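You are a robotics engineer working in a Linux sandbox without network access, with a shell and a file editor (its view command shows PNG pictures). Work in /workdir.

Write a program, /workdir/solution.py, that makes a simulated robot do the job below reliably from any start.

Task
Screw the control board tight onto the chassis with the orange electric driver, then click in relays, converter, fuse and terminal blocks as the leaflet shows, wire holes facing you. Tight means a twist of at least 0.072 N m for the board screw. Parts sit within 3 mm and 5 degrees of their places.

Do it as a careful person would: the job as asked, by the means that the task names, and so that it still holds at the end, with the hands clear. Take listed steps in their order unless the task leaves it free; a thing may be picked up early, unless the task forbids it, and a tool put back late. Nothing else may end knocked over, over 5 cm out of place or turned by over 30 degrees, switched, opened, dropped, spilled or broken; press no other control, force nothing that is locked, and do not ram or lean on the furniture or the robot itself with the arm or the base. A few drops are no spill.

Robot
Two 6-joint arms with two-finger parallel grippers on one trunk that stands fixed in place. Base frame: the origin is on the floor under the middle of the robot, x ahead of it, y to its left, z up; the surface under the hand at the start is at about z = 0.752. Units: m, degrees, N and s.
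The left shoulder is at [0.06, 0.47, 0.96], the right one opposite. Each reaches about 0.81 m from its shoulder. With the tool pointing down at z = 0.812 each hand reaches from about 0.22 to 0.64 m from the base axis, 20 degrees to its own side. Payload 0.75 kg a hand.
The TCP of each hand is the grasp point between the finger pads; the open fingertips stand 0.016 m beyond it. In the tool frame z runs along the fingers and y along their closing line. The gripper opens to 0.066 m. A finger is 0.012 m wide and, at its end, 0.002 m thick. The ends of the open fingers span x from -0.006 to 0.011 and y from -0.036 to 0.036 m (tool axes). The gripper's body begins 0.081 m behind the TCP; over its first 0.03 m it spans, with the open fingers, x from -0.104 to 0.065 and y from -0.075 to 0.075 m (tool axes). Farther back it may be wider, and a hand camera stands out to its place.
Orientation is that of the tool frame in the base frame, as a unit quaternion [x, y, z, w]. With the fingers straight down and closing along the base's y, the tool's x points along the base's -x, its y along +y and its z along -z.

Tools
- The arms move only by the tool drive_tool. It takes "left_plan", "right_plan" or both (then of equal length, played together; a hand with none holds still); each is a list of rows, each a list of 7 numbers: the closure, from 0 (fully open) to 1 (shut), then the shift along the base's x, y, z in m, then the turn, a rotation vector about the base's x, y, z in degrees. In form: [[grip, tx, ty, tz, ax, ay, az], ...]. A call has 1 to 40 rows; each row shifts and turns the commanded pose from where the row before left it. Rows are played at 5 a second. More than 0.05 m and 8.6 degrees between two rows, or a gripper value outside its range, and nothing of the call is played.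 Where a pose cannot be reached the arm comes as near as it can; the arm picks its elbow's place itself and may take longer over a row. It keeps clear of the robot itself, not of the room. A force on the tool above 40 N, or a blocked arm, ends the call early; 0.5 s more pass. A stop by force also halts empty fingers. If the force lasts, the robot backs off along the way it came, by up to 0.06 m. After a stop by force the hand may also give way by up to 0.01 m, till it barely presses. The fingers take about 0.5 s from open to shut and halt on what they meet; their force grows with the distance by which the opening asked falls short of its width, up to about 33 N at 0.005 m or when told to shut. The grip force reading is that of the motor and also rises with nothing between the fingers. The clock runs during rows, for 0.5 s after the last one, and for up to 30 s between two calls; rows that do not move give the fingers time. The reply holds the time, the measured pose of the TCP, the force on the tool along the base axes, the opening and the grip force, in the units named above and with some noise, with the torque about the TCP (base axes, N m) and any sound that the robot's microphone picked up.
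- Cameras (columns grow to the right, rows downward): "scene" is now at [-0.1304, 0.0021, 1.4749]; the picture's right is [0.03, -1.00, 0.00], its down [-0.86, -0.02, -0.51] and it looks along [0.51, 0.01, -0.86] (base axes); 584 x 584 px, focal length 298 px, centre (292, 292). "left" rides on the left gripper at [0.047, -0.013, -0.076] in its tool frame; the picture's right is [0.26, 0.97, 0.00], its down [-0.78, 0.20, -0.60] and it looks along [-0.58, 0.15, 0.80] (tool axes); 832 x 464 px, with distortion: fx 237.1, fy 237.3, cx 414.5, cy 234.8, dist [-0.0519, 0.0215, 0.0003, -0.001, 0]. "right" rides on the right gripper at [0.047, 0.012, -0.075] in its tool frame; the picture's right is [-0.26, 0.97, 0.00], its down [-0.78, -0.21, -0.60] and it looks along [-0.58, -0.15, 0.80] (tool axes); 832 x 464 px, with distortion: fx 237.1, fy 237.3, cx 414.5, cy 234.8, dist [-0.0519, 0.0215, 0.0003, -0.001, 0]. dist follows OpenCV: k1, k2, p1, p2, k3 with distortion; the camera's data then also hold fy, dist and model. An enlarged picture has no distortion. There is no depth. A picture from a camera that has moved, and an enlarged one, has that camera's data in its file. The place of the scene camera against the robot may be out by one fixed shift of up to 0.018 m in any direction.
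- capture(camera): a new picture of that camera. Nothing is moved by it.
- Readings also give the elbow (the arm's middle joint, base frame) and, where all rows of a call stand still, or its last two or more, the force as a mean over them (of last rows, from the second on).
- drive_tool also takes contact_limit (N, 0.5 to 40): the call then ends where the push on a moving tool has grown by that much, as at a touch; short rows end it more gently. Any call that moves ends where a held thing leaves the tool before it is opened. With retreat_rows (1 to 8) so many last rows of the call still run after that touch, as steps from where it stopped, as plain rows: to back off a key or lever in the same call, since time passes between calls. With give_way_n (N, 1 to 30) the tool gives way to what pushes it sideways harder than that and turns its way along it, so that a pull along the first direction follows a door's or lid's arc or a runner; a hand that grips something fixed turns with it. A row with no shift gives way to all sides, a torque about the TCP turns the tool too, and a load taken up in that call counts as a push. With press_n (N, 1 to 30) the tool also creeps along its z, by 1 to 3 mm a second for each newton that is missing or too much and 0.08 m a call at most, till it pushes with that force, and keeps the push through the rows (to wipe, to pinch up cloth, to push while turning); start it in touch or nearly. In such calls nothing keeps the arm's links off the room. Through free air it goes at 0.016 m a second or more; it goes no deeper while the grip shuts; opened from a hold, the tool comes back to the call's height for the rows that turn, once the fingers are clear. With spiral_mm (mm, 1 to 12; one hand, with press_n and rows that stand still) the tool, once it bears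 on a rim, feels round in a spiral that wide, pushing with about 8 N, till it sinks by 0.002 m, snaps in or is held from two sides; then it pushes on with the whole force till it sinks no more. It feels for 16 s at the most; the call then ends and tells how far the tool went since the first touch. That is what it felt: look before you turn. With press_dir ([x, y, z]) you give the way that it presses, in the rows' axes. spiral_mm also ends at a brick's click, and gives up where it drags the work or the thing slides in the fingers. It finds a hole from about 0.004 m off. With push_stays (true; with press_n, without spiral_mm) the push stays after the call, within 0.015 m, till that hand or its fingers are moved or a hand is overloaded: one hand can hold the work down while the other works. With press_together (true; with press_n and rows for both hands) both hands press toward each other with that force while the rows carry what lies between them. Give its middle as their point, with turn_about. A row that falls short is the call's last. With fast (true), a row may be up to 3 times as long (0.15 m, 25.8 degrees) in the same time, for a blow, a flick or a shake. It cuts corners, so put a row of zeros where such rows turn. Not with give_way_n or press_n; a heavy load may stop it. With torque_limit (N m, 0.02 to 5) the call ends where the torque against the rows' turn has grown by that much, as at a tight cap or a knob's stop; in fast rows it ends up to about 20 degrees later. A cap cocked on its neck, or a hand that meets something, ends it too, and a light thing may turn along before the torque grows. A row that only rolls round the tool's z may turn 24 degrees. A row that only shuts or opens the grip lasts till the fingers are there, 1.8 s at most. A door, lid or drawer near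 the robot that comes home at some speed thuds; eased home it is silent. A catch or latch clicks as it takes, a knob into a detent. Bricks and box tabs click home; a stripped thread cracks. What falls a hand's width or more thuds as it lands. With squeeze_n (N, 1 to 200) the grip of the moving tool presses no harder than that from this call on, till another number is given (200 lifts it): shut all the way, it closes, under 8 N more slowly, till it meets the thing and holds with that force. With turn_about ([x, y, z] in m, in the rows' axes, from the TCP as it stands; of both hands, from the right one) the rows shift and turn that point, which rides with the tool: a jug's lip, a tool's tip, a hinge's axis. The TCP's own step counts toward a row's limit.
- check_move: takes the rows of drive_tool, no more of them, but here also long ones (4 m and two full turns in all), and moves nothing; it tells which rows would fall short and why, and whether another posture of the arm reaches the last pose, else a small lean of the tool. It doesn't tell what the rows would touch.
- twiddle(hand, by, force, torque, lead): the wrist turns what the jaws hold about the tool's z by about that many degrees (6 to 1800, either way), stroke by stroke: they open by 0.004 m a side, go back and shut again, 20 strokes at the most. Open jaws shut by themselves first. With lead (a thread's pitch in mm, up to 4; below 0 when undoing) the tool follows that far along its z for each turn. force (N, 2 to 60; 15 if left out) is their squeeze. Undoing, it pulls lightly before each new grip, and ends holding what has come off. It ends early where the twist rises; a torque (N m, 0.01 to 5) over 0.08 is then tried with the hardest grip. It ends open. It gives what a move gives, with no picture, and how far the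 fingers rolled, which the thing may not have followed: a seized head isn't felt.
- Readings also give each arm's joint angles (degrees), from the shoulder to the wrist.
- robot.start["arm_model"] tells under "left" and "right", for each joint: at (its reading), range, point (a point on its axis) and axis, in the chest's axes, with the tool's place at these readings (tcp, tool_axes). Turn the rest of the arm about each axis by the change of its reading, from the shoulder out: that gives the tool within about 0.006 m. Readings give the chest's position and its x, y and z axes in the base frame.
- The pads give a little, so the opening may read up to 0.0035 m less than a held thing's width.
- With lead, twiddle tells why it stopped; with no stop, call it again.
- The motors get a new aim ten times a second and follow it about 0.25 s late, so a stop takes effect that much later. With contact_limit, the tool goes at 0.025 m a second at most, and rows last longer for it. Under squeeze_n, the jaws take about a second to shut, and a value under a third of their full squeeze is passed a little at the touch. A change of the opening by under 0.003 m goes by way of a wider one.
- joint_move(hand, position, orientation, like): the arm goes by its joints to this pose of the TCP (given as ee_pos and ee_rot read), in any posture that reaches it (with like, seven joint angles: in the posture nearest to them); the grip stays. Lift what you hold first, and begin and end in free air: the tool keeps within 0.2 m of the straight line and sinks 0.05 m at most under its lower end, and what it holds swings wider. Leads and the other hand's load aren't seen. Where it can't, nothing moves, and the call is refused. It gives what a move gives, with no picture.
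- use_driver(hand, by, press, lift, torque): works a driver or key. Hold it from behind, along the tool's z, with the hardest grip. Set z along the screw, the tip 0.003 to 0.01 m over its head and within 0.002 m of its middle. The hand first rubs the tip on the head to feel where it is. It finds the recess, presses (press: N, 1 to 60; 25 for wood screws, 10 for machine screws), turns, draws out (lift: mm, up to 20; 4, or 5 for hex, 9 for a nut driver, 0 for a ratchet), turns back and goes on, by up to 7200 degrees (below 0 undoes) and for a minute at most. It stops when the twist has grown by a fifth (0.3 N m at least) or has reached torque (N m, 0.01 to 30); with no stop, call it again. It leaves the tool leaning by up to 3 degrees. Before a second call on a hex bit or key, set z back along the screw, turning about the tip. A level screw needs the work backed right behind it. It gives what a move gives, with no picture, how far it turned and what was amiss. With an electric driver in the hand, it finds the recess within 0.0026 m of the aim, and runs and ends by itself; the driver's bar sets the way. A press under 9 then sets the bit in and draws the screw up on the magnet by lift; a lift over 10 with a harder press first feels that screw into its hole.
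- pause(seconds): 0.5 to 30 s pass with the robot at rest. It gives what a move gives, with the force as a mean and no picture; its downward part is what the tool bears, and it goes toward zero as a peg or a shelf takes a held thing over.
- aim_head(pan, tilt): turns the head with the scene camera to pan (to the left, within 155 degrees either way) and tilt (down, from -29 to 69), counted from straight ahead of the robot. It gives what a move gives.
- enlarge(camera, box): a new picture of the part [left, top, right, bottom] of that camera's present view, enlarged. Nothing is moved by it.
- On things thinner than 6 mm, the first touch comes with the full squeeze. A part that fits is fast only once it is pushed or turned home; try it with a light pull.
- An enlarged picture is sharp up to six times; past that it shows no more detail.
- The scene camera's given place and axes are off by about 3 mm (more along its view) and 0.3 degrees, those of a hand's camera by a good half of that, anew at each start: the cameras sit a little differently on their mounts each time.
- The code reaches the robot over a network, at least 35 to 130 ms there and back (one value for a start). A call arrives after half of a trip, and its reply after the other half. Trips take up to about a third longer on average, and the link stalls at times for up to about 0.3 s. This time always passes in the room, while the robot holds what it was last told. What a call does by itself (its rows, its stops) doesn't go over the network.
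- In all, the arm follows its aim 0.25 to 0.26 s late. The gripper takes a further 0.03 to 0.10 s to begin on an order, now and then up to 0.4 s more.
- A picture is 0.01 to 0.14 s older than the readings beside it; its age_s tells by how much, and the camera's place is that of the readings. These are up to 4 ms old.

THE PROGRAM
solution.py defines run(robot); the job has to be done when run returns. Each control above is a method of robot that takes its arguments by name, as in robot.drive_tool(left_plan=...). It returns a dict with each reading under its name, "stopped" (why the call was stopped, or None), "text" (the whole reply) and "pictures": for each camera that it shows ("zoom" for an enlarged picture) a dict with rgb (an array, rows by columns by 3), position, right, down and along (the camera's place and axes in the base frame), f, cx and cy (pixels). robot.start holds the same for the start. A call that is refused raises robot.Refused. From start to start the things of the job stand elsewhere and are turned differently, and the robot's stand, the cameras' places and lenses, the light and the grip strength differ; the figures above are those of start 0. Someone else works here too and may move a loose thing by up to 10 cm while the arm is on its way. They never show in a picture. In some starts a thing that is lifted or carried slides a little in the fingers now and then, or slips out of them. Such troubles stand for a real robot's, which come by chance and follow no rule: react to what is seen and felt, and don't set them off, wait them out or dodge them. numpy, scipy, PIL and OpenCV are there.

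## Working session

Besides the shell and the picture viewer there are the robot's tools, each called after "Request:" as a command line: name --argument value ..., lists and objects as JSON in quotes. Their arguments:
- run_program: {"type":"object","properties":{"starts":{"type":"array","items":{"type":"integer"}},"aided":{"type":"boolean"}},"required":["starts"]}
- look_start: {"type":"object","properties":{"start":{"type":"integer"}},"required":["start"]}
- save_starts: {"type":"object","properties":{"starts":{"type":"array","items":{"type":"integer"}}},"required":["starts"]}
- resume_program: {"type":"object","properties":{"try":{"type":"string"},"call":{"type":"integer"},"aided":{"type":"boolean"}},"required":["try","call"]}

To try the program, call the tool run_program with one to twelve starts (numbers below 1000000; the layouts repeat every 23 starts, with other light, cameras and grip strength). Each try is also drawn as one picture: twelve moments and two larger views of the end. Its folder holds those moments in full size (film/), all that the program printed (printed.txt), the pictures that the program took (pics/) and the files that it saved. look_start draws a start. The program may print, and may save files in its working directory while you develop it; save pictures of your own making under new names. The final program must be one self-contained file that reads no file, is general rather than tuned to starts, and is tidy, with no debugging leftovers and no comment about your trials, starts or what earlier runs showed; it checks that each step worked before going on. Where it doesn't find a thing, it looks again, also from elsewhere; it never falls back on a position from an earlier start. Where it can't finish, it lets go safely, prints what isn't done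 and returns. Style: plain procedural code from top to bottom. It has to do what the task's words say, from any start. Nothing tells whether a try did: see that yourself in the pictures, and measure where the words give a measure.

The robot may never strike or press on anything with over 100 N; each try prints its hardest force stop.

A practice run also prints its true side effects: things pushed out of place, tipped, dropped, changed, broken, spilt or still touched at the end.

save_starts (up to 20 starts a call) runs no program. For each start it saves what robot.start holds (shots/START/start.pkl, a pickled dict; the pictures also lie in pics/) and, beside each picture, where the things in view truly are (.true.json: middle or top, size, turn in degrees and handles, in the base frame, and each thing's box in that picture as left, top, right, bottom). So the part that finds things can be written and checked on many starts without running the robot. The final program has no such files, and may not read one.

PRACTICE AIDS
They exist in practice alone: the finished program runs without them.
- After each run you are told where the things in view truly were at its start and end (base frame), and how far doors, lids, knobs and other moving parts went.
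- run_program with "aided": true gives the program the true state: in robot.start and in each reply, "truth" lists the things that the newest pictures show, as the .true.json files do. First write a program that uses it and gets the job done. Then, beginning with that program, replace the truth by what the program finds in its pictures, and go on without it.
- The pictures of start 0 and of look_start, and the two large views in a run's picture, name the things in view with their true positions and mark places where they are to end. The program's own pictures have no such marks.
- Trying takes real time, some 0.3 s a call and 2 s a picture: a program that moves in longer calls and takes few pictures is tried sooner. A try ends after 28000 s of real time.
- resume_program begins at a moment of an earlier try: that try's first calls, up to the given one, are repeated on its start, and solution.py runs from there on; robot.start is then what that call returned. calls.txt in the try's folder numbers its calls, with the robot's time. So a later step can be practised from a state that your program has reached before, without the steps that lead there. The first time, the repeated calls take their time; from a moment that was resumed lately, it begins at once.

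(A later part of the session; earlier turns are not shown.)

```bash
cd /workdir; cat src/h_plan.py src/i_hand.py
```

```text
# ------------------------------------------------------------------ choosing grips

PAD = mm(3.4, 0, 11)        # where the pads bear on a thing, in the tool frame
OUT_OF_REACH = 100.0


def grip_frame(point, spin, pitch):
    return pose(point, turn(Z, spin) @ turn(Y, 180 - pitch)) @ pose(-PAD)


def lowest_point(model, frame):
    return min(corners(box)[:, 2].min() for box in placed(model["solids"], frame))


def from_above(hand):
    """Whether the fingers point down well enough, and close about level."""
    return hand[2, 2] < -0.48 and abs(hand[2, 1]) < 0.2


def ground_under(job, thing):
    """The height of what a thing lies on."""
    point = middle_of(thing)
    return max([MAT] + [centre[2, 3] + half[2] for centre, half in solids_of(standing(job, [thing]))
                        if centre[2, 3] + half[2] < point[2] + 3 * MM
                        and np.all(np.abs(carry(inverse(centre), point))[:2] < half[:2])])


def grips_for(kind, frame, ground=MAT):
    """The ways to hold a thing that lies at frame: the tool frame in the thing's frame, and the width held."""
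    spins, pitches = range(0, 360, 90), np.arange(-180, 180, 7.5)
    if kind == "driver":
        grips = [(grip_frame(mm(0, 0, height), spin, pitch), 0.042)
                 for height in (135, 165, 195) for spin in spins for pitch in (45, 55, 65, 75, 85, 95)]
        return [grip for grip in grips if lean_of(frame) < 20 or from_above(frame @ grip[0])]
    if kind == "board":
        point, widths, pitches = mm(-2, 0, 19), (34.4, 27), np.arange(-57, 58, 3)
    elif kind == "screw":
        point, widths, spins = mm(0, 0, 17.3), (9, 9), range(0, 360, 30)
    else:
        _, size, socket = PARTS[kind]
        point, widths = mm(0, 0, max(socket + 6.5, size[2] - 12)), (size[1], size[0])
    tips, grips = finger_outline(0, [0]).reshape(-1, 3), []
    for spin in spins:
        for pitch in pitches:
            grip = grip_frame(point if abs(pitch) < 70 or kind == "screw" else MODELS[kind]["middle"], spin, pitch)
            if from_above(frame @ grip):
                rise = max(ground + 1.2 * MM - carry(frame @ grip, tips)[:, 2].min(), 0)
                grips.append((shifted(grip, frame[2, :3] * rise), widths[spin % 180 == 90] * MM))
    return grips


def skew_grips(kind):
    """Grips near the top of a small thing from any side, for one that is hard to reach: the fingers turn it as they
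    close, or hold it askew."""
    size = (9, 9, 24.6) if kind == "screw" else PARTS[kind][1]
    grips = []
    for spin in range(0, 360, 10):
        width = 9 if kind == "screw" else np.abs(turn(Z, spin)[:2, 1]) @ size[:2]
        grips += [(grip_frame(mm(0, 0, size[2] - 4), spin, pitch), width * MM) for pitch in (0, 15, *range(27, 61, 3))]
    return grips


def skew_of(kind, grip):
    """By how many degrees a grip misses being square to a part's faces."""
    return np.degrees(np.arccos(min(np.abs(grip[:3, 1]).max(), 1))) if kind in PARTS else 0


def opening_for(width, wide=True):
    """How far the fingers open to take a thing of that width, or to leave it in a narrow place."""
    return min(width + (0.024 if width > 0.041 else 0.012 if wide else 0.005), 0.066)


def backed_off(kind, hand, share=1.0):
    """Where the hand waits before it grips, and after it has let go."""
    return shifted(hand, share * (-0.07 * hand[:3, 2] if kind == "driver" else 0.055 * unit(Z - hand[:3, 2])))


def strain(q):
    """How poorly an arm works in a posture: stretched out, folded up, the wrist straight or wound up."""
    beyond = np.maximum([(q[1] - 64) / 4, (60 - q[2]) / 22, (q[2] - 140) / 15, (30 - abs(q[4])) / 10], 0)
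    return beyond @ beyond + (q[3] / 110) ** 4 + (q[5] / 160) ** 4


def room_for(job, thing, extra=()):
    """What effort() needs to know, and its memory."""
    return {"kind": thing["kind"], "obstacles": packed(solids_of(standing(job, [thing])) + list(extra)), "known": {}}


def effort(room, arm, hand, opening):
    """How hard it is for the arm to work with its hand at this frame."""
    key = arm["name"], opening, (hand.round(4) + 0.0).tobytes()
    if key not in room["known"]:
        room["known"][key] = OUT_OF_REACH
        postures = [joints_for(arm, hand, spare=1)]
        for frame in (backed_off(room["kind"], hand), shifted(hand, Z * (0.08 if room["kind"] == "driver" else 0.04))):
            postures.append(None if postures[-1] is None else joints_for(arm, frame, postures[0], 0.3))
        if postures[-1] is not None and np.ptp(postures, axis=0).max() < 50:
            shape = hand_shape(arm, opening)
            free = min(clearance(arm, q, shape, room["obstacles"]) - spare for q, spare in zip(postures, mm(0, 6)))
            if free > 0.5 * MM:
                room["known"][key] = strain(postures[0]) + max(1.5 - free / (4 * MM), 0) ** 2 + 1 + hand[2, 2]
    return room["known"][key]


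def best_seat(room, arm, grip, width, seats):
    """The effort of the easiest of these frames for a thing held by this grip, and that frame."""
    efforts = [effort(room, arm, seat @ grip, opening_for(width, False)) for seat in seats]
    return min(efforts), seats[np.argmin(efforts)]


def ways_to_take(job, thing, extra=()):
    """Each arm and grip that can take the thing as it lies, the easiest first."""
    kind, frame, small, ways = thing["kind"], thing["frame"], thing["model"]["small"], []
    room = room_for(job, thing, [*extra, *([] if small else solids_of([thing]))])
    square = grips_for(kind, frame, ground_under(job, thing))
    for grips, drawback in ((square, 0), (skew_grips(kind) if small and lean_of(frame) < 25 else [], 2)):
        for grip, width in [] if any(way["cost"] < 3 for way in ways) else grips:
            for arm in job["arms"]:
                cost = effort(room, arm, frame @ grip, opening_for(width))
                if cost < OUT_OF_REACH:
                    failures = sum(norm(twist_between(frame @ grip, tried)[3:]) < 0.45 for tried in thing["tried"])
                    ways.append({"cost": cost + drawback + skew_of(kind, grip) / 15 + failures, "thing": thing,
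                                 "arm": arm, "grip": grip, "width": width, "stop": None})
    return sorted(ways, key=lambda way: way["cost"])


def cheapest(ways, onward, limit=OUT_OF_REACH):
    """The way for which its own cost and onward(way) are least together, or None; ways are sorted by cost."""
    best = None
    for way in ways:
        if way["cost"] >= limit:
            break
        cost = way["cost"] + onward(way)
        if cost < limit:
            best, limit = dict(way, cost=cost), cost
    return best


def free_spots(job):
    """A few bare places on the mat that both hands reach as well as may be."""
    grid = bench_grid(4 * MM, MAT)
    free = cv2.distanceTransform(job["bare"] * job["bench"], cv2.DIST_L2, 5) * 4 * MM
    for thing in standing(job):
        if thing["kind"] in HANDLED and thing["model"]["small"]:
            free = np.minimum(free, norm((grid - middle_of(thing))[..., :2]) - thing["model"]["radius"])
    far = np.max([norm((grid - arm["shoulder"])[..., :2]) for arm in job["arms"]], 0)
    drawback, spots = np.where(free > 0.03, far - 3 * np.minimum(free, 0.05), np.inf), []
    while len(spots) < 7 and drawback.min() < np.inf:
        spots.append(grid.reshape(-1, 3)[drawback.argmin()])
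        drawback[norm(grid - spots[-1]) < 0.07] = np.inf
    return spots


def stops_for(job, thing):
    """Frames on the bare mat at which a small thing can be put down for a while: one list for each side that it can
    lie on, upright first."""
    if thing["kind"] == "screw":
        sides = [np.eye(3)] + [thing["frame"][:3, :3]] * int(lean_of(thing["frame"]) > 45)
    else:
        sides = [np.eye(3), *(turn(axis, 90) for axis in (X, -X, Y, -Y)), turn(X, 180)]
    stops, spots = [], free_spots(job)
    for side in sides:
        lying = pose(rotation=side) @ pose(-thing["model"]["middle"])
        lying = shifted(lying, -Z * lowest_point(thing["model"], lying))
        stops.append([upright(spot, yaw) @ lying for spot in spots for yaw in range(0, 360, 30)])
    return stops


def plan_with_stop(job, room, ways, seats):
    """The best way to put a thing down so that a new grip, or the other hand, takes it nearer to its seat."""
    thing, best = ways[0]["thing"], None
    for stops in filter(None, stops_for(job, thing)):
        finishes = [{"cost": best_seat(room, arm, grip, width, seats)[0], "arm": arm, "grip": grip, "width": width}
                    for grip, width in grips_for(thing["kind"], stops[0]) for arm in job["arms"]]
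        finishes.sort(key=lambda way: way["cost"])
        able = [way for way in ways if from_above(stops[0] @ way["grip"])]
        for stop in stops if able else ():
            def there(way):
                return effort(room, way["arm"], stop @ way["grip"], opening_for(way["width"]))

            finish = cheapest(finishes, there, best["cost"] if best else 20)
            onward = finish["cost"] if finish else 26 + lean_of(stop) / 15 - 2 * norm(twist_between(thing["frame"], stop))
            way = cheapest(able, there, (best["cost"] if best else OUT_OF_REACH) - onward)
            best = dict(way, cost=way["cost"] + onward, stop=stop) if way else best
        if best and best["cost"] < 20:
            break
    return best


def plan_fetch(job, choices, seats):
    """The best of the ways, which come as one list for each thing, to get a thing to one of the seats; it may have
    to be put down on the way. A skew grip is planned no further than the taking."""
    plans, choices = [], sorted(filter(None, choices), key=lambda ways: ways[0]["cost"])
    for ways in choices:
        room = room_for(job, ways[0]["thing"])
        square = [way for way in ways if skew_of(room["kind"], way["grip"]) < 6]
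        plans.append(cheapest(square, lambda way: best_seat(room, way["arm"], way["grip"], way["width"], seats)[0]))
        plans += [dict(way, cost=way["cost"] + 6) for way in ways[:1]
                  if skew_of(room["kind"], way["grip"]) >= 6 and not way["arm"]["load"]]
    if choices and not any(plan and plan["cost"] < 7 for plan in plans):
        ways = [way for way in choices[0] if skew_of(room["kind"], way["grip"]) < 6 or way["arm"]["load"]]
        plans.append(plan_with_stop(job, room_for(job, choices[0][0]["thing"]), ways, seats) if ways else None)
    best = min(filter(None, plans), key=lambda plan: plan["cost"] + 3 * (plan["stop"] is not None), default=None)
    if best is None:
        raise Trouble("no hand can bring it to its place")
    note("plan", best["thing"]["kind"], middle_of(best["thing"]), best["arm"]["name"], "cost", best["cost"], "pitch", 180 - lean_of(best["thing"]["frame"] @ best["grip"]), "width", best["width"], "skew", skew_of(best["thing"]["kind"], best["grip"]), "stop", None if best["stop"] is None else (best["stop"][:3, 3], lean_of(best["stop"])))  # DEV
    return best


# ------------------------------------------------------------------ taking and putting

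def look_closely(job, arm, thing):
    """Find a thing anew from the hand's camera; returns the picture."""
    model, spot, blockers = thing["model"], middle_of(thing), blockers_for(job, [thing])
    room = around(spot, model["radius"] + 0.015)
    pictures = [hand_picture(job, arm, room), scene_picture(job, room)]
    start = search(pictures[:1], model, thing["frame"], spread((3, 3, 1), (0.5, 0.5, 3)), blockers, spot)
    best = judge(close_views(pictures, model, spot), model, start["frame"], blockers)
    note("close", thing["kind"], best["hits"], best["shown"], best["merit"], twist_between(thing["frame"], best["frame"], spot) / spread(1, 1))  # DEV
    if model["small"] and best["merit"] < 1.3:
        spots = [other for other in likely_spots(job, pictures[0], model, [thing]) if norm(other - spot) < 0.035]
        for other in [spot] + spots[:2]:
            found = match_near(job, pictures, model, other, blockers)
            note("  other", found["merit"], found["merit"] and twist_between(thing["frame"], found["frame"], spot) / spread(1, 1))  # DEV
            if found["merit"] > best["merit"] + 0.12:
                best, thing["marks"] = found, np.zeros(2)
    for picture in pictures: sketch(job, picture, model, best["frame"], blockers)  # DEV
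    if best["merit"] < 0.8:
        job["misses"].append((thing["kind"], spot))
        thing["frame"] = None
        raise Trouble("the " + thing["kind"] + " isn't where it was seen")
    thing["frame"] = best["frame"]
    for picture in pictures if thing["kind"] in PARTS else ():
        read_marks(job, picture, thing)
    return pictures[0]


def find_front(job, thing):
    """Look at a terminal block's long sides till it is clear which one has the wire holes."""
    middle, blockers = middle_of(thing), blockers_for(job, [thing])
    for arm in sorted(job["arms"], key=lambda arm: norm(arm["shoulder"] - middle)):
        for front in (thing["frame"][:3, 0], -thing["frame"][:3, 0]):
            def suits(q):
                eye = (hand_frame(arm, q) @ arm["mount"])[:3, 3]
                return unit(eye - middle) @ front > 0.45 and sees(arm, q, around(middle + front * 0.007, 0.006), blockers)

            q = viewpoint(job, arm, middle, 0.18, (40, 52, 30), sorted(range(-135, 136, 15), key=abs), suits)
            if q is not None and thing["marks"][0] < 0.6:
                travel(job, arm, q)
                look_closely(job, arm, thing)
    if thing["marks"][0] < 0.3:
        raise Trouble("the wire holes of the " + thing["kind"] + " aren't to be seen")


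def close_on(job, arm, thing, grip, width):
    """Shut the fingers on the thing and check that they hold it."""
    set_opening(job, arm, 0)
    hold = inverse(hand_frame(arm)) @ thing["frame"]
    note("opening", arm["opening"] * 1000, width * 1000, twist_between(inverse(grip), hold, PAD) / spread(1, 1))  # DEV
    least = 0.008 if skew_of(thing["kind"], grip) > 6 else width - 0.006
    if not least < arm["opening"] < width + 0.002:
        set_opening(job, arm, opening_for(max(width, arm["opening"])))
        glide(job, arm, backed_off(thing["kind"], hand_frame(arm)), learn=False)
        raise Trouble("the fingers didn't close on the " + thing["kind"] + " as they should")
    arm["hold"] = nudged(inverse(grip), twist_between(inverse(grip), hold, PAD) * [1, 0, 1, 0, 1, 0], PAD)
    arm["load"], arm["width"] = thing, min(width, arm["opening"] + 0.002)


def take(job, plan):
    """Go to the thing, look at it, grip and lift it. Returns False, with an empty hand, if it lies otherwise than
    the plan has it."""
    thing, arm, grip, kind = plan["thing"], plan["arm"], plan["grip"], plan["thing"]["kind"]
    planned = thing["frame"] @ grip
    near = joints_for(arm, planned)
    travel(job, arm, joints_for(arm, backed_off(kind, planned), near), opening_for(plan["width"]))
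    make_room(job, arm, near)
    sight(job, arm)
    picture = look_closely(job, arm, thing)
    change = twist_between(planned, thing["frame"] @ grip)
    if norm(change[:3]) > 0.012 or norm(change[3:]) > np.radians(12):
        return False
    thing["tried"].append(planned)
    glide(job, arm, backed_off(kind, thing["frame"] @ grip, 0.4))
    model, point, blockers = thing["model"], carry(thing["frame"] @ grip, PAD), blockers_for(job, [thing])
    pictures = [picture, hand_picture(job, arm, around(middle_of(thing), model["radius"] + 0.005))]
    found = fit(pictures, model, thing["frame"], spread(2, (1, 1, 2)), (10, 7, 5, 3), blockers, point)
    last = fit(pictures[1:], model, found["frame"], spread(0.3, 0.3), (4, 3), blockers, point)
    note("near", found["hits"], found["share"], last["share"], twist_between(thing["frame"], found["frame"], point) / spread(1, 1))  # DEV
    sketch(job, pictures[1], model, last["frame"], blockers)  # DEV
    if last["share"] < 0.2 and last["shown"] > 15:
        return False
    thing["frame"] = last["frame"]
    if thing["home"] is None:
        thing["home"] = thing["frame"]
    if point[2] - lowest_point(model, thing["frame"]) < 0.009:
        settle(job, arm, shifted(thing["frame"] @ grip, Z * 0.004), 1.3 * MM)
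        push(job, arm, thing["frame"] @ grip, 0.3)
    else:
        settle(job, arm, thing["frame"] @ grip, 1.3 * MM)
    close_on(job, arm, thing, grip, plan["width"])
    glide(job, arm, shifted(thing["frame"] @ grip, Z * (0.08 if kind == "driver" else 0.035)), learn=False)
    if skew_of(kind, grip) >= 6:
        measure_load(job, arm)
    return True


def make_room(job, arm, q):
    """Send the other arm away if it is close to this posture."""
    other = other_arm(job, arm)
    if not other["load"] and clearance(arm, q, present_shape(arm), packed(arm_solids(other))) < 0.02:
        park(job, other)


def load_frame(arm):
    return hand_frame(arm) @ arm["hold"]


def hand_for(arm, frame, above=0.0):
    """The hand's frame that has its load at this frame, or so much above it."""
    return shifted(frame, Z * above) @ inverse(arm["hold"])


def measure_load(job, arm, watcher=None, tip=False):
    """See how the load truly sits in the hand; with tip, from its lower end alone. Returns its frame."""
    thing, model = arm["load"], arm["load"]["model"]
    point = carry(load_frame(arm), Z * 0.015 if tip else model["middle"])
    room = around(point, 0.03 if tip else model["radius"] + 0.008)
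    pictures = [pin_down(job, scene_picture(job, room), point)]
    pictures += [pin_down(job, hand_picture(job, watcher, room, 1100), point)] if watcher else []
    pictures += [] if tip and watcher else [hand_picture(job, arm, room)]
    to_hand = inverse(hand_frame(arm))
    views = [dict(picture, frame=to_hand @ picture["frame"]) for picture in pictures]
    blockers = placed(blockers_for(job, [thing]), to_hand)
    swing = min(0.02 / model["radius"], 1)
    found = search(views, model, arm["hold"], spread((1.2, 0.8, 1.2), np.array([2, 3, 2]) * swing ** 0.5), blockers, PAD)
    if found["share"] < 0.7:
        others = [search(views, model, arm["hold"], spread((4, 0.8, 4), (1, 14 * swing ** 0.5, 1)), blockers, PAD, 6)]
        others += [search(views, model, arm["hold"] @ upright(0 * Z, yaw), spread(2, 4), blockers, PAD)
                   for yaw in (-50, -32, -15, 15, 32, 50) if thing["kind"] in PARTS]
        other = max(others, key=lambda each: each["hits"])
        found = other if other["hits"] > 1.2 * found["hits"] + 3 else found
    note("load", found["hits"], found["share"], twist_between(arm["hold"], found["frame"], PAD) / spread(1, 1), "tip", (found["frame"] - arm["hold"])[:3, 3] * 1000)  # DEV
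    for view in views: sketch(job, view, model, found["frame"], blockers)  # DEV
    if found["hits"] > 10 and found["share"] > 0.3:
        arm["hold"] = found["frame"]
    return load_frame(arm)


def watch(job, arm, hand, point):
    """Bring the other hand's camera to bear on the point at which this one will work; returns that arm or None."""
    other, kind = other_arm(job, arm), arm["load"]["kind"]
    postures = [joints_for(arm, frame, arm["q"]) for frame in (hand, backed_off(kind, hand))]
    busy = [box for q in postures if q is not None for box in arm_solids(arm, q)]
    blockers = blockers_for(job, [arm["load"]]) + placed(gripper_solids(arm), hand)
    shape, points = hand_shape(other, 0.066), around(point + Z * 0.008, 0.006)

    def suits(q):
        return clearance(other, q, shape, packed(busy)) > 0.025 and sees(other, q, points, blockers)

    eye = (hand_frame(other) @ other["mount"])[:3, 3]
    if norm(eye - point) > 0.27 or unit(eye - point)[2] > 0.7 or other["opening"] < 0.06 or not suits(other["q"]):
        q = viewpoint(job, other, point, 0.2, (30, 40, 22, 52), suits=suits)
        if q is None:
            park(job, other)
            return None
        travel(job, other, q)
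        sight(job, other)
    return other


def bring_over(job, arm, seats, depth=0.0, watched=True):
    """Carry the load to just over the easiest of the seats, which lie so deep under their mouth, and measure it there.
    Returns that seat and the arm that looks on."""
    thing = arm["load"]
    room, grip = room_for(job, thing), inverse(arm["hold"])
    cost, seat = best_seat(room, arm, grip, arm["width"], [shifted(seat, Z * 0.004) for seat in seats])
    seat = shifted(seat, -Z * 0.004)
    if cost >= OUT_OF_REACH:
        reachable = [seat for seat in seats if joints_for(arm, seat @ grip) is not None and len(seats) < 3]
        seat = min(reachable, key=lambda seat: strain(joints_for(arm, seat @ grip)), default=None)
    q = None if seat is None else joints_for(arm, hand_for(arm, seat, depth + 0.022), joints_for(arm, seat @ grip))
    if q is None:
        raise Trouble("the " + thing["kind"] + " doesn't sit well in the hand")
    travel(job, arm, q)
    watcher = watch(job, arm, seat @ grip, seat[:3, 3] + Z * depth) if watched else None
    if not thing["model"]["small"]:
        sight(job, arm)
        measure_load(job, arm, watcher)
    glide(job, arm, hand_for(arm, seat, depth + 0.008))
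    sight(job, arm)
    before = load_frame(arm)
    if norm(twist_between(before, measure_load(job, arm, watcher, thing["kind"] == "driver")) / spread(3, 5)) > 1:
        glide(job, arm, hand_for(arm, seat, depth + 0.008))
        measure_load(job, arm, watcher, thing["kind"] == "driver")
    save(job, "over " + thing["kind"])  # DEV
    return seat, watcher


def feel_in(job, arm, watcher, mouth, slack):
    """Dab the load at a hole, each time where that most likely is, till it sinks in."""
    steps = np.arange(-3, 3.01, 0.2) * MM
    offsets = np.array([(x, y, 0) for x in steps for y in steps])
    apart = norm(offsets[:, None] - offsets)
    chance = (1 + (norm(offsets) / MM) ** 2) ** -2.0
    for dab in range(18):
        target = shifted(mouth, offsets[(np.exp(-apart ** 2 / (slack ** 2 + 0.5 * MM ** 2)) @ chance).argmax()])
        if dab % 3 == 2:
            glide(job, arm, hand_for(arm, target, 0.007))
            measure_load(job, arm, watcher, arm["load"]["kind"] == "driver")
        settle(job, arm, hand_for(arm, target, 0.003), 1.5 * MM)
        push(job, arm, hand_for(arm, target, -1.5 * MM), 1.2)
        tip = (load_frame(arm) - mouth)[:3, 3]
        note("dab", dab, (target - mouth)[:2, 3] * 1000, tip * 1000)  # DEV
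        if tip[2] < -1.0 * MM:
            push(job, arm, hand_for(arm, shifted(mouth, tip * [0.5, 0.5, 0]), -4 * MM), 1.5)
            note("deeper", (load_frame(arm) - mouth)[:3, 3] * 1000)  # DEV
            if (load_frame(arm) - mouth)[2, 3] < -2.3 * MM:
                return
        chance *= 1 - 0.8 * np.exp(-(norm((offsets - tip)[:, :2]) / slack) ** 2)
    raise Trouble("the " + arm["load"]["kind"] + " doesn't go in")


def let_go(job, arm, wide=True):
    """Open the fingers and draw the hand back; returns what it held."""
    thing, hand = arm["load"], hand_frame(arm)
    thing["frame"], arm["load"] = load_frame(arm), None
    set_opening(job, arm, opening_for(arm["width"], wide))
    ways_out = [backed_off(thing["kind"], hand), shifted(hand, -0.05 * hand[:3, 2]), backed_off(thing["kind"], hand, 0.5)]
    reachable = [frame for frame in ways_out if line_joints(arm, arm["q"], frame)]
    glide(job, arm, (reachable + ways_out)[0], 0.07, learn=False)
    return thing


def put_down(job, arm, frames):
    seat, _ = bring_over(job, arm, frames, watched=False)
    make_room(job, arm, arm["q"])
    push(job, arm, hand_for(arm, seat, -MM), 0.8, 2)
    let_go(job, arm)["tried"] = []


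def way_in_hand(arm):
    return {"cost": 0, "thing": arm["load"], "arm": arm, "grip": inverse(arm["hold"]), "width": arm["width"], "stop": None}


def fetch(job, kind, seats):
    """Get a loose thing of this kind into a hand that can bring it to one of the seats; returns that arm."""
    for _ in range(7):
        if not loose_things(job, kind):
            hunt(job, kind)
        things = loose_things(job, kind)
        if "terminal" in kind and things[0]["marks"][0] < 0.6:
            find_front(job, things[0])
        plan = plan_fetch(job, [ways_to_take(job, thing) for thing in things], seats)
        if take(job, plan):
            if skew_of(kind, plan["grip"]) >= 6:
                plan = plan_fetch(job, [[way_in_hand(plan["arm"])]], seats)
            if plan["stop"] is None:
                return plan["arm"]
            put_down(job, plan["arm"], [plan["stop"]])
    raise Trouble("the " + kind + " doesn't come into a hand the right way")
```

```bash
cd /workdir; cat src/j_steps.py; cat dev/env.py dev/sub.py
```

```text
# ------------------------------------------------------------------ the steps of the job

def see_seated(job, thing, seat, sigma):
    """Look at a thing that the hand has just left; returns how far it lies from its seat, as a twist."""
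    model, blockers = thing["model"], blockers_for(job, [thing])
    point = carry(seat, model["middle"])
    room = around(point, model["radius"] + 0.008)
    near = [arm for arm in job["arms"] if norm(hand_frame(arm)[:3, 3] - point) < 0.3]
    pictures = [scene_picture(job, room)] + [hand_picture(job, arm, room, 900) for arm in near]
    pictures = [pin_down(job, picture, point) for picture in pictures]
    found = search(pictures, model, seat, sigma, blockers, point)
    note("seated", thing["kind"], found["hits"], found["share"], twist_between(seat, found["frame"], point) / spread(1, 1))  # DEV
    for picture in pictures: sketch(job, picture, model, found["frame"], blockers)  # DEV
    if found["share"] < 0.33:
        thing["frame"] = None
        raise Trouble("the " + thing["kind"] + " isn't where the hand left it")
    thing["frame"] = found["frame"]
    return twist_between(seat, found["frame"], point)


def on_board(job, x, y, z):
    """A frame on the board as it sits, or will sit, on the chassis."""
    board = things_of(job, "board")[0]
    frame = board["frame"] if board["seat"] else things_of(job, "chassis")[0]["frame"] @ pose(mm(0, 0, 19.8))
    return frame @ pose(mm(x, y, z))


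def all_round(frame, step):
    return [frame @ upright(0 * Z, yaw) for yaw in range(0, 360, step)]


def seats_at(job, kind, place):
    """The frames that a screw or part may have at a place on the board when the hand lets go of it."""
    if kind == "screw":
        return all_round(on_board(job, *place, -7), 30)
    return all_round(on_board(job, *place, 2), 360 if "terminal" in kind else 180)


def put_aside(job, thing, board):
    """Move a small thing to a place from which it can go to the board later."""
    kind, ways = thing["kind"], ways_to_take(job, thing)
    places = SCREW_HOLES[2:] if kind == "screw" else [(x, y) for other, x, y in SOCKETS if other == kind]
    if ways and take(job, ways[0]):
        note("plan", kind, middle_of(thing), "early cost", ways[0]["cost"], "pitch", 180 - lean_of(ways[0]["grip"]), "skew", skew_of(kind, ways[0]["grip"]))  # DEV
        plan = plan_with_stop(job, room_for(job, thing, board), [way_in_hand(ways[0]["arm"])],
                              [seat for place in places for seat in seats_at(job, kind, place)])
        if plan is None:
            raise Trouble("there is no room for the " + kind)
        put_down(job, plan["arm"], [plan["stop"]])


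def least_cost(job, thing, extra=(), without=()):
    """How hard a thing is to take with these solids added to the bench and these things gone from it."""
    ways = ways_to_take(dict(job, things=standing(job, without)), thing, extra)
    return ways[0]["cost"] if ways else OUT_OF_REACH


def fetch_out(job):
    """Put aside those screws and parts that the board would cut off from the hands, and what is in their way."""
    board = placed(MODELS["board"]["solids"], on_board(job, 0, 0, 0))
    parts = [box for kind, x, y in SOCKETS for box in placed(MODELS[kind]["solids"], on_board(job, x, y, 2))]
    for _ in range(8):
        small = [thing for kind in ("screw", *PARTS) for thing in loose_things(job, kind)]
        to_move = []
        for i, thing in enumerate(small):
            earlier = [other for other in small[:i] if other["kind"].split()[-1] != thing["kind"].split()[-1]]
            later = least_cost(job, thing, board + ([] if thing["kind"] == "screw" else parts), earlier)
            now = least_cost(job, thing) if later > 4 else later
            if now < later - 1:
                to_move.append(thing)
            elif later >= OUT_OF_REACH:
                to_move += [other for other in small if 0 < norm(middle_of(other) - middle_of(thing)) < 0.14
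                            and least_cost(job, thing, without=[other]) < OUT_OF_REACH][:1]
        if not to_move:
            return
        put_aside(job, to_move[0], board)


def seat_board(job):
    seat = on_board(job, 0, 0, 0)
    arm = fetch(job, "board", [seat])
    seat, watcher = bring_over(job, arm, [seat], 0.008)
    for _ in range(5):
        settle(job, arm, hand_for(arm, seat, 0.012), MM)
        push(job, arm, hand_for(arm, seat), 2, 2)
        if norm(twist_between(seat, measure_load(job, arm, watcher)) / spread(2, 1.2)) < 1:
            break
        glide(job, arm, hand_for(arm, seat, 0.016), learn=False)
        measure_load(job, arm, watcher)
    else:
        raise Trouble("the board doesn't go over its pins")
    board = let_go(job, arm)
    if norm(see_seated(job, board, seat, spread(1.5, 1)) / spread(1.6, 1)) > 1:
        raise Trouble("the board doesn't lie flat on its posts")
    board["seat"] = "chassis"


def set_screw(job, hole):
    """Stand a screw in a hole of the board."""
    seats = seats_at(job, "screw", hole)
    arm = fetch(job, "screw", seats)
    seat, watcher = bring_over(job, arm, seats, 0.007)
    for _ in range(3):
        feel_in(job, arm, watcher, shifted(seat, Z * 0.007), 0.6 * MM)
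        push(job, arm, hand_for(arm, seat), 0.5)
        if (load_frame(arm) - seat)[2, 3] < 2.5 * MM:
            break
    else:
        raise Trouble("the screw doesn't go down its hole")
    screw = let_go(job, arm)
    miss = see_seated(job, screw, shifted(seat, -Z * 4 * MM), spread((0.7, 0.7, 2), 2))
    if norm(miss[:2]) > 2 * MM or miss[2] > 7 * MM:
        raise Trouble("the screw doesn't stand in its hole")
    screw["seat"] = hole


def driver_seats(job, hole):
    return all_round(on_board(job, *hole, 3), 10)


def take_driver(job, tasks):
    """Take the driver by the grip that suits most of the tasks, each of which is a list of seats."""
    for _ in range(4):
        if not loose_things(job, "driver"):
            hunt(job, "driver")
        driver = things_of(job, "driver")[0]
        room = room_for(job, driver)

        def onward(way):
            efforts = np.array([best_seat(room, way["arm"], way["grip"], way["width"], seats)[0] for seats in tasks])
            height = 0.195 if efforts.max() > 6 else 0.165
            return np.minimum(efforts, 8).sum() + abs(carry(way["grip"], PAD)[2] - height) / 0.03

        plan = cheapest(ways_to_take(job, driver), onward)
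        if plan is None:
            break
        note("driver plan", plan["arm"]["name"], plan["cost"], carry(plan["grip"], PAD), 180 - lean_of(plan["grip"]), [round(best_seat(room, plan["arm"], plan["grip"], plan["width"], seats)[0], 1) for seats in tasks])  # DEV
        if take(job, plan):
            return plan["arm"]
    raise Trouble("no hand can get at the driver")


def plan_hand_over(job, giver, seats):
    """Where the driver is held out, and the other hand's grip on it that reaches one of the seats."""
    taker, driver, width = other_arm(job, giver), giver["load"], giver["width"]
    room, best = room_for(job, driver), None
    ways = [{"cost": best_seat(room, taker, grip, width, seats)[0], "grip": grip} for grip, _ in grips_for("driver", np.eye(4))]
    ways.sort(key=lambda way: way["cost"])
    for x in (0.28, 0.36, 0.44):
        for place in all_round(pose((x, 0, MAT + 0.07)), 15):
            giving = effort(room, giver, hand_for(giver, place), 0.066)
            if giving < (best["cost"] if best else OUT_OF_REACH):
                solids = arm_solids(dict(giver, opening=0.066), joints_for(giver, hand_for(giver, place)))
                beside = room_for(job, driver, [(centre, half + 5 * MM) for centre, half in solids])
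                way = cheapest(ways, lambda way: giving + effort(beside, taker, place @ way["grip"], 0.066),
                               best["cost"] if best else OUT_OF_REACH)
                best = dict(way, place=place) if way else best
    if best is None:
        raise Trouble("the hands can't pass the driver on")
    note("hand over", best["cost"], best["place"][:3, 3], yaw_of(best["place"]), carry(best["grip"], PAD), best["grip"][:3, 2])  # DEV
    return best["place"], best["grip"]


def hand_over(job, giver, seats):
    taker, driver = other_arm(job, giver), giver["load"]
    place, grip = plan_hand_over(job, giver, seats)
    park(job, taker)
    travel(job, giver, joints_for(giver, hand_for(giver, place)))
    measure_load(job, giver)
    settle(job, giver, hand_for(giver, place), 2 * MM)
    travel(job, taker, joints_for(taker, backed_off("driver", place @ grip), joints_for(taker, place @ grip)))
    sight(job, taker)
    picture = hand_picture(job, taker, around(carry(place, driver["model"]["middle"]), 0.09))
    found = search([picture], driver["model"], load_frame(giver), spread(2, 0.7), centre=carry(place @ grip, PAD))
    note("offered", found["hits"], found["share"], twist_between(load_frame(giver), found["frame"], carry(place @ grip, PAD)) / spread(1, 1))  # DEV
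    sketch(job, picture, driver["model"], found["frame"])  # DEV
    driver["frame"] = found["frame"] if found["share"] > 0.5 else load_frame(giver)
    settle(job, taker, driver["frame"] @ grip, 1.5 * MM)
    close_on(job, taker, driver, grip, giver["width"])
    let_go(job, giver)
    park(job, giver)
    measure_load(job, taker)
    return taker


def driver_hand(job, tasks):
    """The arm that holds the driver so that it reaches the first of the tasks."""
    arm = next((arm for arm in job["arms"] if arm["load"]), None) or take_driver(job, tasks)
    room = room_for(job, arm["load"])
    if best_seat(room, arm, inverse(arm["hold"]), arm["width"], tasks[0])[0] > 9:
        arm = hand_over(job, arm, tasks[0])
    return arm


def drive(job, arm, seat):
    """Press the driver on the screw, which makes it run, till the screw is down and twists back. Returns the twist."""
    board = seat[2, 3] - 0.003
    push(job, arm, hand_for(arm, seat, 2.5 * MM), 3, 0)
    heights, twists = [load_frame(arm)[2, 3] - board], [0.0]
    for _ in range(26):
        reply = push(job, arm, hand_for(arm, seat, heights[-1] - 3.3 * MM), 7, 0)
        heights.append(load_frame(arm)[2, 3] - board)
        twists.append(reply[arm["name"] + "_ft_torque"][2])
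        note("drive", heights[-1] * 1000, reply[arm["name"] + "_ft_torque"])  # DEV
        twist = max(twists[-2:]) - max(np.median(twists[:-1]), 0)
        if twist > 0.13 and heights[-1] < 2.3 * MM and heights[-2] - heights[-1] < 0.3 * MM:
            return twist
        if len(heights) > 5 and heights[-6] - heights[-1] < 0.5 * MM or heights[-1] < -2 * MM:
            break
    return 0.0


def tighten(job, hole):
    screws = [screw for screw in things_of(job, "screw") if screw["seat"] and not screw["tight"]]
    screws.sort(key=lambda screw: screw["seat"] != hole)
    tasks = [driver_seats(job, screw["seat"]) for screw in screws]
    arm = driver_hand(job, tasks)
    seat, watcher = bring_over(job, arm, tasks[0], 0.007)
    for _ in range(4):
        settle(job, arm, hand_for(arm, seat, 0.009), 0.8 * MM)
        twist = drive(job, arm, seat)
        glide(job, arm, shifted(hand_frame(arm), Z * 0.016), learn=False)
        if twist:
            print("The screw at", hole, "is tight: it twists back with", round(twist, 2), "N m.")
            screws[0]["tight"], screws[0]["frame"] = True, on_board(job, *hole, -16)
            return
        measure_load(job, arm, watcher)
        measure_load(job, arm, watcher, True)
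    raise Trouble("the screw doesn't get tight")


def return_driver(job):
    home = things_of(job, "driver")[0]["home"]
    seats = [upright(carry(home, Z * 0.05) - Z * 0.05, yaw_of(home))]
    arm = driver_hand(job, [seats])
    seat, _ = bring_over(job, arm, seats, 0.064, watched=False)
    feel_in(job, arm, None, shifted(seat, Z * 0.063), 1.5 * MM)
    glide(job, arm, hand_for(arm, seat, 0.05), learn=False)
    if (load_frame(arm) - seat)[2, 3] > 0.056:
        raise Trouble("the driver doesn't go down its holder")
    glide(job, arm, hand_for(arm, seat, -MM), learn=False)
    driver = let_go(job, arm)
    if norm(see_seated(job, driver, seat, spread(3, 1.5)) / spread(15, 15)) > 1:
        raise Trouble("the driver doesn't stand in its holder")


def click_in(job, kind, x, y):
    seats = seats_at(job, kind, (x, y))
    depth = (PARTS[kind][2] - 2) * MM
    arm = fetch(job, kind, seats)
    seat, watcher = bring_over(job, arm, seats, depth)
    job["heard"] = ""
    for _ in range(3):
        feel_in(job, arm, watcher, shifted(seat, Z * depth), 1.2 * MM)
        for force in (7, 12, 18, 24):
            clicked = "snap" in job["heard"]
            push(job, arm, hand_for(arm, seat), force, 2)
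            if clicked:
                break
        push(job, arm, hand_for(arm, seat), 2)
        if "snap" in job["heard"]:
            break
    else:
        raise Trouble("the " + kind + " doesn't click in")
    part = let_go(job, arm, False)
    if norm(see_seated(job, part, seat, spread(1, 2)) / spread(2, 4)) > 1:
        raise Trouble("the " + kind + " doesn't sit home")
    part["seat"] = (x, y)
import glob,sys
sys.path.insert(0,'/workdir/dev')
for f in sorted(glob.glob('/workdir/src/[a-z]_*.py'))+['/workdir/dev/hooks.py']: exec(compile(open(f).read(),f,'exec'))
DEV['sk']=False
def bgr(p): return np.clip(p['rgb'][:,:,::-1],0,255).astype(np.uint8)
def show(name,ims,cols=1,sc=1):
    ims=[cv2.resize(i,None,fx=sc,fy=sc,interpolation=cv2.INTER_CUBIC if sc>1 else cv2.INTER_AREA) for i in ims]
    H=max(i.shape[0] for i in ims);W=max(i.shape[1] for i in ims)
    ims=[cv2.copyMakeBorder(i,0,H-i.shape[0],0,W-i.shape[1],0) for i in ims]
    while len(ims)%cols: ims.append(ims[0]*0)
    cv2.imwrite('/workdir/view/'+name+'.jpg',np.vstack([np.hstack(ims[i:i+cols]) for i in range(0,len(ims),cols)]),[cv2.IMWRITE_JPEG_QUALITY,88])
def pk(p): return pickle.load(open(sorted(glob.glob('/workdir/runs/'+p))[-1],'rb'))
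def log(run):
    f=open(sorted(glob.glob('/workdir/runs/'+run+'/log2.pkl'))[-1],'rb');L=[]
    while True:
        try: L.append(pickle.load(f))
        except EOFError: return L
def adjust(make,P,pics,frame,sig=spread(0.3,0.05),reaches=(10,8,6,5,4,3,3),free=None,prior=0.05,blockers=()):
    """fit the numbers P of a model make(**P); each picture may shift by sig"""
    ks=free or list(P);P=dict(P);F0=frame if isinstance(frame,list) else [frame]*len(pics);T=list(F0)
    for reach in reaches:
        M=make(**P);D=[]
        for k in ks:
            e=make(**dict(P,**{k:P[k]+1e-4}))['edges'];D.append((e[:,AT]-M['edges'][:,AT])/1e-4 if len(e)==len(M['edges']) else 0*M['edges'][:,AT])
        D=np.stack(D,-1);H=np.eye(len(ks))*prior;g=np.zeros(len(ks));sh=[]
        for i,pic in enumerate(pics):
            r=fit([pic],M,T[i],sig,(reach,),blockers,prior=F0[i]);T[i]=F=r['frame'];sh.append(r['share'])
            keep,found,n,w=match_edges(pic,M,F,reach,blockers)
            if not len(keep): continue
            pts=carry(F,M['edges'][keep,AT]);loc=carry(inverse(pic['frame']),pts)
            pull=(np.c_[n,-(n*loc[:,:2]).sum(1)/loc[:,2]]*pic['f']/loc[:,2:])@pic['frame'][:3,:3].T
            A=np.c_[pull,np.cross(pts-F0[i][:3,3],pull)];B=np.einsum('ni,nik->nk',pull@F[:3,:3],D[keep]);m=((found-project(pic,pts))*n).sum(1)
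            w=w/(1+(m/(reach/2.5))**2)**2
            U=np.linalg.inv(A.T@(A*w[:,None])+np.diag(sig**-2.));W=B.T@(A*w[:,None])
            H+=B.T@(B*w[:,None])-W@U@W.T;g+=B.T@(w*m)-W@U@(A.T@(w*m)-twist_between(F0[i],F)/sig**2)
        for k,d in zip(ks,np.linalg.solve(H,g)): P[k]+=d
    print({k:round(float(P[k]),2) for k in ks},np.array(sh))
    return P,T
def cast(pic,uv,point,normal):
    e=pic['frame'][:3,3];w=rays(pic,uv);return e+w*(((point-e)@normal)/(w@normal))[...,None]
import json
def fromfile(f,frame,g):
    p=json.load(open(f[:-4]+'.json'));p['rgb']=cv2.imread(f)[:,:,::-1];return as_picture(p,given_frame(p) if frame is None else frame,g)
def rectify(p,F,z,xr,yr,s=8):
    xs=np.arange(xr[1],xr[0],-1/s);ys=np.arange(yr[1],yr[0],-1/s);A,B=np.meshgrid(xs,ys,indexing='ij')
    im=np.clip(255*(np.clip(sample(p['rgb'],project(p,carry(F,np.stack([A,B,A*0+z],-1)*MM))),0,255)/255)**.6,0,255).astype(np.uint8)[:,:,::-1].copy()
    for x in range(int(np.ceil(xr[0]/10))*10,xr[1],10): v=int((xr[1]-x)*s);im[v:v+1,::5]=(255,0,255);cv2.putText(im,str(x),(0,v),0,.4,(0,255,255))
    for y in range(int(np.ceil(yr[0]/10))*10,yr[1],10): u=int((yr[1]-y)*s);im[::5,u:u+1]=(255,0,255);cv2.putText(im,str(y),(u,10),0,.4,(0,255,255))
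    return im
def sub(p,*pairs):
    s=open('/workdir/'+p).read()
    for a,b in zip(pairs[::2],pairs[1::2]):
        assert s.count(a)==1,(p,a,s.count(a))
        s=s.replace(a,b)
    open('/workdir/'+p,'w').write(s)
import re
def fn(p,name,text):
    """replace a whole top-level function"""
    s=open('/workdir/'+p).read()
    m=re.search(r'^def '+name+r'\(.*?(?=\n\n\n|\n*\Z)',s,re.S|re.M);assert m,name
    s=s[:m.start()]+text.strip('\n')+s[m.end():] if text else s[:m.start()].rstrip('\n')+s[m.end():]
    open('/workdir/'+p,'w').write(s)
```

```bash
cd /workdir; grep -v -E "  try |glide miss|^\[[0-9]+\] pin|stock|marks|sight" runs/019_start2/out.txt | awk '/STEP 7/,0' | cut -c1-190 | head -120
```

```text
[148] STEP 7 set a screw at (63, -100)
[148] plan screw [ 0.49 -0.24  0.75] right cost 0.489 pitch 22.5 width 0.009 skew 0 stop None
[152] close screw 53 68 1.47 [-1.73  0.28 -0.18 -0.2  -0.22 -1.23]
[154] near 92 0.626 0.61 [-0.08 -0.13 -0.16 -0.32 -0.25 -0.03]
[156] opening 8 9 [ 0.43  0.17 -0.15  0.16  0.05 -0.52]
[165] load 49 0.605 [ 0.08  0.06 -0.93 -0.45  3.59  0.24] tip [ 1.05  0.22 -1.41]
[165] saved over screw t=220 cpu=31
[167] push 1.2 [ 0.29 -0.98 -1.88 -0.29  0.13 -0.17] [1.4 1.2 1.2]
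[167] dab 0 [0. 0.] [ 0.25 -1.   -3.33]
[168] push 1.5 [ 0.51 -0.46 -1.83 -0.13 -0.07 -0.31] [0.3 1.5 2.2]
[168] deeper [ 0.58 -0.96 -5.81]
[169] push 0.5 [ 0.61 -0.1  -1.59 -0.07 -0.15 -0.33] [-2.1 -1.3  1.1]
[174] seated screw 23 0.307 [ 0.11 -0.42 -5.24  0.26  0.15 -0.01]
While trying to set a screw at (63, -100): the screw isn't where the hand left it
[174] saved trouble t=231 cpu=32
[187] found screw [ 388.79 -281.52  748.01] -6.34 82 15 0.5 1.04
[187] plan screw [ 0.39 -0.28  0.75] right cost 2.44 pitch 14.5 width 0.009 skew 0 stop None
[191] close screw 57 78 1.16 [ 0.08 -2.    0.02 -0.02 -0.05  4.05]
[191]   other 1.12 [ 0.07 -1.99  0.   -0.   -0.01  4.19]
[191]   other 1.12 [ 0.07 -2.    0.   -0.   -0.01  4.16]
[193] near 103 0.617 0.64 [-0.14  0.05  0.7  -0.05  0.2   0.65]
[196] push 0.3 [ 0.19 -0.28 -0.05 -0.09 -0.04 -0.08] [-1.1 -1.3  2.8]
[197] opening 8 9 [-0.19 -0.97 -0.15  0.12 -0.04 -0.21]
[206] load 40 0.476 [ 0.99 -0.39 -0.57  0.02 -1.04  0.23] tip [ 0.83 -0.33 -0.3 ]
[206] saved over screw t=272 cpu=35
[210] push 1.2 [ 2.53  2.64  7.62  0.98 -0.53 -0.1 ] [-1.9 -3.   9.2]
[210] dab 0 [0. 0.] [2.58 2.75 6.02]
[214] push 1.2 [ 2.25  2.75  7.43  0.95 -0.66  0.12] [-1.8 -1.9  7.6]
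[214] dab 1 [0. 0.] [2.35 2.89 5.86]
[218] load 54 0.667 [-0.78  0.14 -0.15  0.44  2.02 -1.23] tip [-0.51 -0.27 -0.72]
[222] push 1.2 [ 2.9   3.71  7.8   1.07 -0.67  0.  ] [ 1.2 -0.2  9.7]
[222] dab 2 [0. 0.] [2.99 3.84 6.22]
[224] push 1.2 [-2.06  0.76 -1.24 -0.06 -0.16  0.63] [-5.8 -5.7 10.3]
[224] dab 3 [0. 0.] [-1.94  0.83 -2.71]
[225] push 1.5 [-0.68  1.27  1.47  0.21 -0.32  0.23] [-10.3  -9.7  13.2]
[225] deeper [-1.57  1.74 -2.52]
[226] push 0.5 [-1.43  1.76  4.38  0.63 -0.35  0.22] [-13.5 -15.3  16. ]
[230] push 1.2 [-0.35 -0.17 -0.88 -0.02  0.11  0.12] [-3.8 -4.1  8.7]
[230] dab 0 [0. 0.] [-0.34 -0.16 -2.39]
[231] push 1.5 [ 0.29  0.29  1.44  0.31 -0.17  0.07] [-7.2 -8.1  9.9]
[231] deeper [ 0.15  0.26 -2.59]
[232] push 0.5 [ 0.58  0.38  4.33  0.55 -0.1  -0.03] [-12.  -14.1  15.9]
[236] push 1.2 [ 0.2  -0.28 -0.77  0.18 -0.16 -0.18] [-2.5 -2.3  6.2]
[236] dab 0 [0. 0.] [ 0.19 -0.28 -2.28]
[237] push 1.5 [ 0.38  0.05  1.47  0.23 -0.11 -0.11] [-6.5 -6.7  9.1]
[237] deeper [ 0.48 -0.07 -2.55]
[238] push 0.5 [ 0.75  0.23  4.34  0.56 -0.3  -0.04] [-13.6 -15.6  15.3]
While trying to set a screw at (63, -100): the screw doesn't go down its hole
[238] saved trouble t=316 cpu=36
[241] load 32 0.561 [-0.51  0.17 -0.25  0.72  0.51 -1.92] tip [-0.47 -0.44 -0.4 ]
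[246] load 31 0.525 [-0.97  0.07 -0.4  -0.11  0.36  0.27] tip [-0.93  0.16 -0.49]
[246] saved over screw t=323 cpu=37
   # 247 drive_tool {'stopped': 'stopped in row 6 (right hand): the force on the tool passed its limit at 45 N (the readings are from after the stop); the commanded pose is now the measured 
[247] out of step right [ 46.57  44.15 122.07  50.1  -64.58 -10.28] [ 46.49  47.32 120.54  48.82 -64.44  -6.76]
[247] push 0.8 [ 1.79  0.62 18.81 -1.46 -1.51  0.4 ] [-3.3 -1.6  7.2]
   # 248 drive_tool {'stops so far': '1, the hardest at 45 N'}
   # 249 drive_tool {'stops so far': '1, the hardest at 45 N'}
   # 250 drive_tool {'stops so far': '1, the hardest at 45 N'}
   # 251 joint_move {'stops so far': '1, the hardest at 45 N'}
   # 252 drive_tool {'stops so far': '1, the hardest at 45 N'}
[263] found screw [ 496.93 -235.3   744.  ] -2.89 82 23 0.821 1.16
[263] found screw [471.63 292.37 744.  ] -98.8 82 24 0.923 0.9
[263] plan screw [ 0.5  -0.24  0.74] right cost 6.14 pitch 15.5 width 0.009 skew 0 stop (array([ 0.25, -0.17,  0.74]), np.float64(82.00938294385199))
   # 264 drive_tool {'stops so far': '1, the hardest at 45 N'}
[267] close screw 39 79 0.899 [-2.01 -0.98  0.24 -0.01 -0.05  4.55]
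[267]   other 0.961 [-2.03 -1.08 -0.    0.   -0.03  4.32]
[267]   other 0.937 [-2.01 -1.1   0.    0.   -0.02  4.36]
   # 268 drive_tool {'stops so far': '1, the hardest at 45 N'}
[269] near 77 0.443 0.505 [ 0.16  0.15 -0.82 -0.   -0.31 -0.07]
   # 270 drive_tool {'stops so far': '1, the hardest at 45 N'}
   # 271 drive_tool {'stops so far': '1, the hardest at 45 N'}
   # 272 drive_tool {'stops so far': '1, the hardest at 45 N'}
[272] push 0.3 [ 2.07  0.64  2.46  0.09 -0.7  -0.09] [-4.1 -1.5 11.5]
   # 273 drive_tool {'stops so far': '1, the hardest at 45 N'}
[273] opening 8 9 [-4.01 -3.24  1.45  0.3  -0.61 -0.41]
   # 274 drive_tool {'stops so far': '1, the hardest at 45 N'}
   # 275 drive_tool {'stops so far': '1, the hardest at 45 N'}
   # 276 drive_tool {'stops so far': '1, the hardest at 45 N'}
[279] load 28 0.431 [-0.06 -1.11 -0.51  0.18 -0.06  2.11] tip [-0.04 -1.91 -0.53]
[279] saved over screw t=370 cpu=45
   # 280 drive_tool {'stops so far': '1, the hardest at 45 N'}
[280] push 0.8 [ 0.61 -2.48 15.47 -0.84 -0.22 -1.7 ] [-0.8 -1.1  3.4]
   # 281 drive_tool {'stops so far': '1, the hardest at 45 N'}
   # 282 drive_tool {'stops so far': '1, the hardest at 45 N'}
[282] plan screw [ 0.26 -0.18  0.76] right cost 0.912 pitch 13.9 width 0.009 skew 0 stop None
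   # 283 drive_tool {'stops so far': '1, the hardest at 45 N'}
[286] close screw 41 76 0.727 [-0.04  1.46 -0.19  0.02 -0.01 -8.15]
[286]   other 0.895 [ -0.5   -0.48 -14.19   0.85   0.12  -9.61]
[286]   other 0.866 [ -0.51  -0.51 -14.19   0.85   0.12  -9.8 ]
[286] plan screw [ 0.26 -0.18  0.74] right cost 2.3 pitch 14.5 width 0.009 skew 0 stop None
   # 287 drive_tool {'stops so far': '1, the hardest at 45 N'}
[290] close screw 54 76 0.872 [ 0.13 -0.02 -0.36 -0.05 -0.04 -0.02]
[290]   other 0.878 [ 1.42 -1.15  0.   -0.   -0.    0.52]
[290]   other 0.875 [ 0.14  0.02  0.    0.   -0.    0.3 ]
   # 291 drive_tool {'stops so far': '1, the hardest at 45 N'}
[292] near 87 0.544 0.565 [-0.09 -0.11 -0.84  0.04 -0.1  -3.2 ]
   # 293 drive_tool {'stops so far': '1, the hardest at 45 N'}
   # 294 drive_tool {'stops so far': '1, the hardest at 45 N'}
   # 295 drive_tool {'stops so far': '1, the hardest at 45 N'}
   # 296 drive_tool {'stops so far': '1, the hardest at 45 N'}
[296] push 0.3 [ 3.22  3.26 12.78 -0.16  0.01 -1.4 ] [ 0.3 -0.1  2.6]
   # 297 drive_tool {'stops so far': '1, the hardest at 45 N'}
[297] opening 0 9 [-3.78 -4.7  12.25  0.24  0.12 -1.4 ]
   # 298 drive_tool {'stops so far': '1, the hardest at 45 N'}
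   # 299 drive_tool {'stops so far': '1, the hardest at 45 N'}
While trying to set a screw at (63, -100): the fingers didn't close on the screw as they should
[299] saved trouble t=401 cpu=48
   # 300 drive_tool {'stops so far': '1, the hardest at 45 N'}
[311] plan screw [ 0.26 -0.18  0.74] right cost 3.01 pitch 36.9 width 0.009 skew 0 stop None
   # 312 drive_tool {'stops so far': '1, the hardest at 45 N'}
[315] close screw 29 67 0.722 [1.6  0.26 0.09 0.02 0.03 1.99]
[315]   other 0.737 [  3.35   0.11   1.2    0.03   0.16 -12.73]
[315]   other 0.735 [ 2.   -0.96  1.2  -0.    0.15  7.61]
While trying to set a screw at (63, -100): the screw isn't where it was seen
[315] saved trouble t=413 cpu=50
   # 316 drive_tool {'stops so far': '1, the hardest at 45 N'}
[327] found screw [ 256.84 -182.75  744.  ] -44.4 82 21 0.778 0.996
[327] plan screw [ 0.26 -0.18  0.74] right cost 2.96 pitch 29.5 width 0.009 skew 0 stop None
   # 328 drive_tool {'stops so far': '1, the hardest at 45 N'}
[331] close screw 32 70 0.721 [ 1.08 -1.58 -0.21  0.07  0.07  0.24]
```

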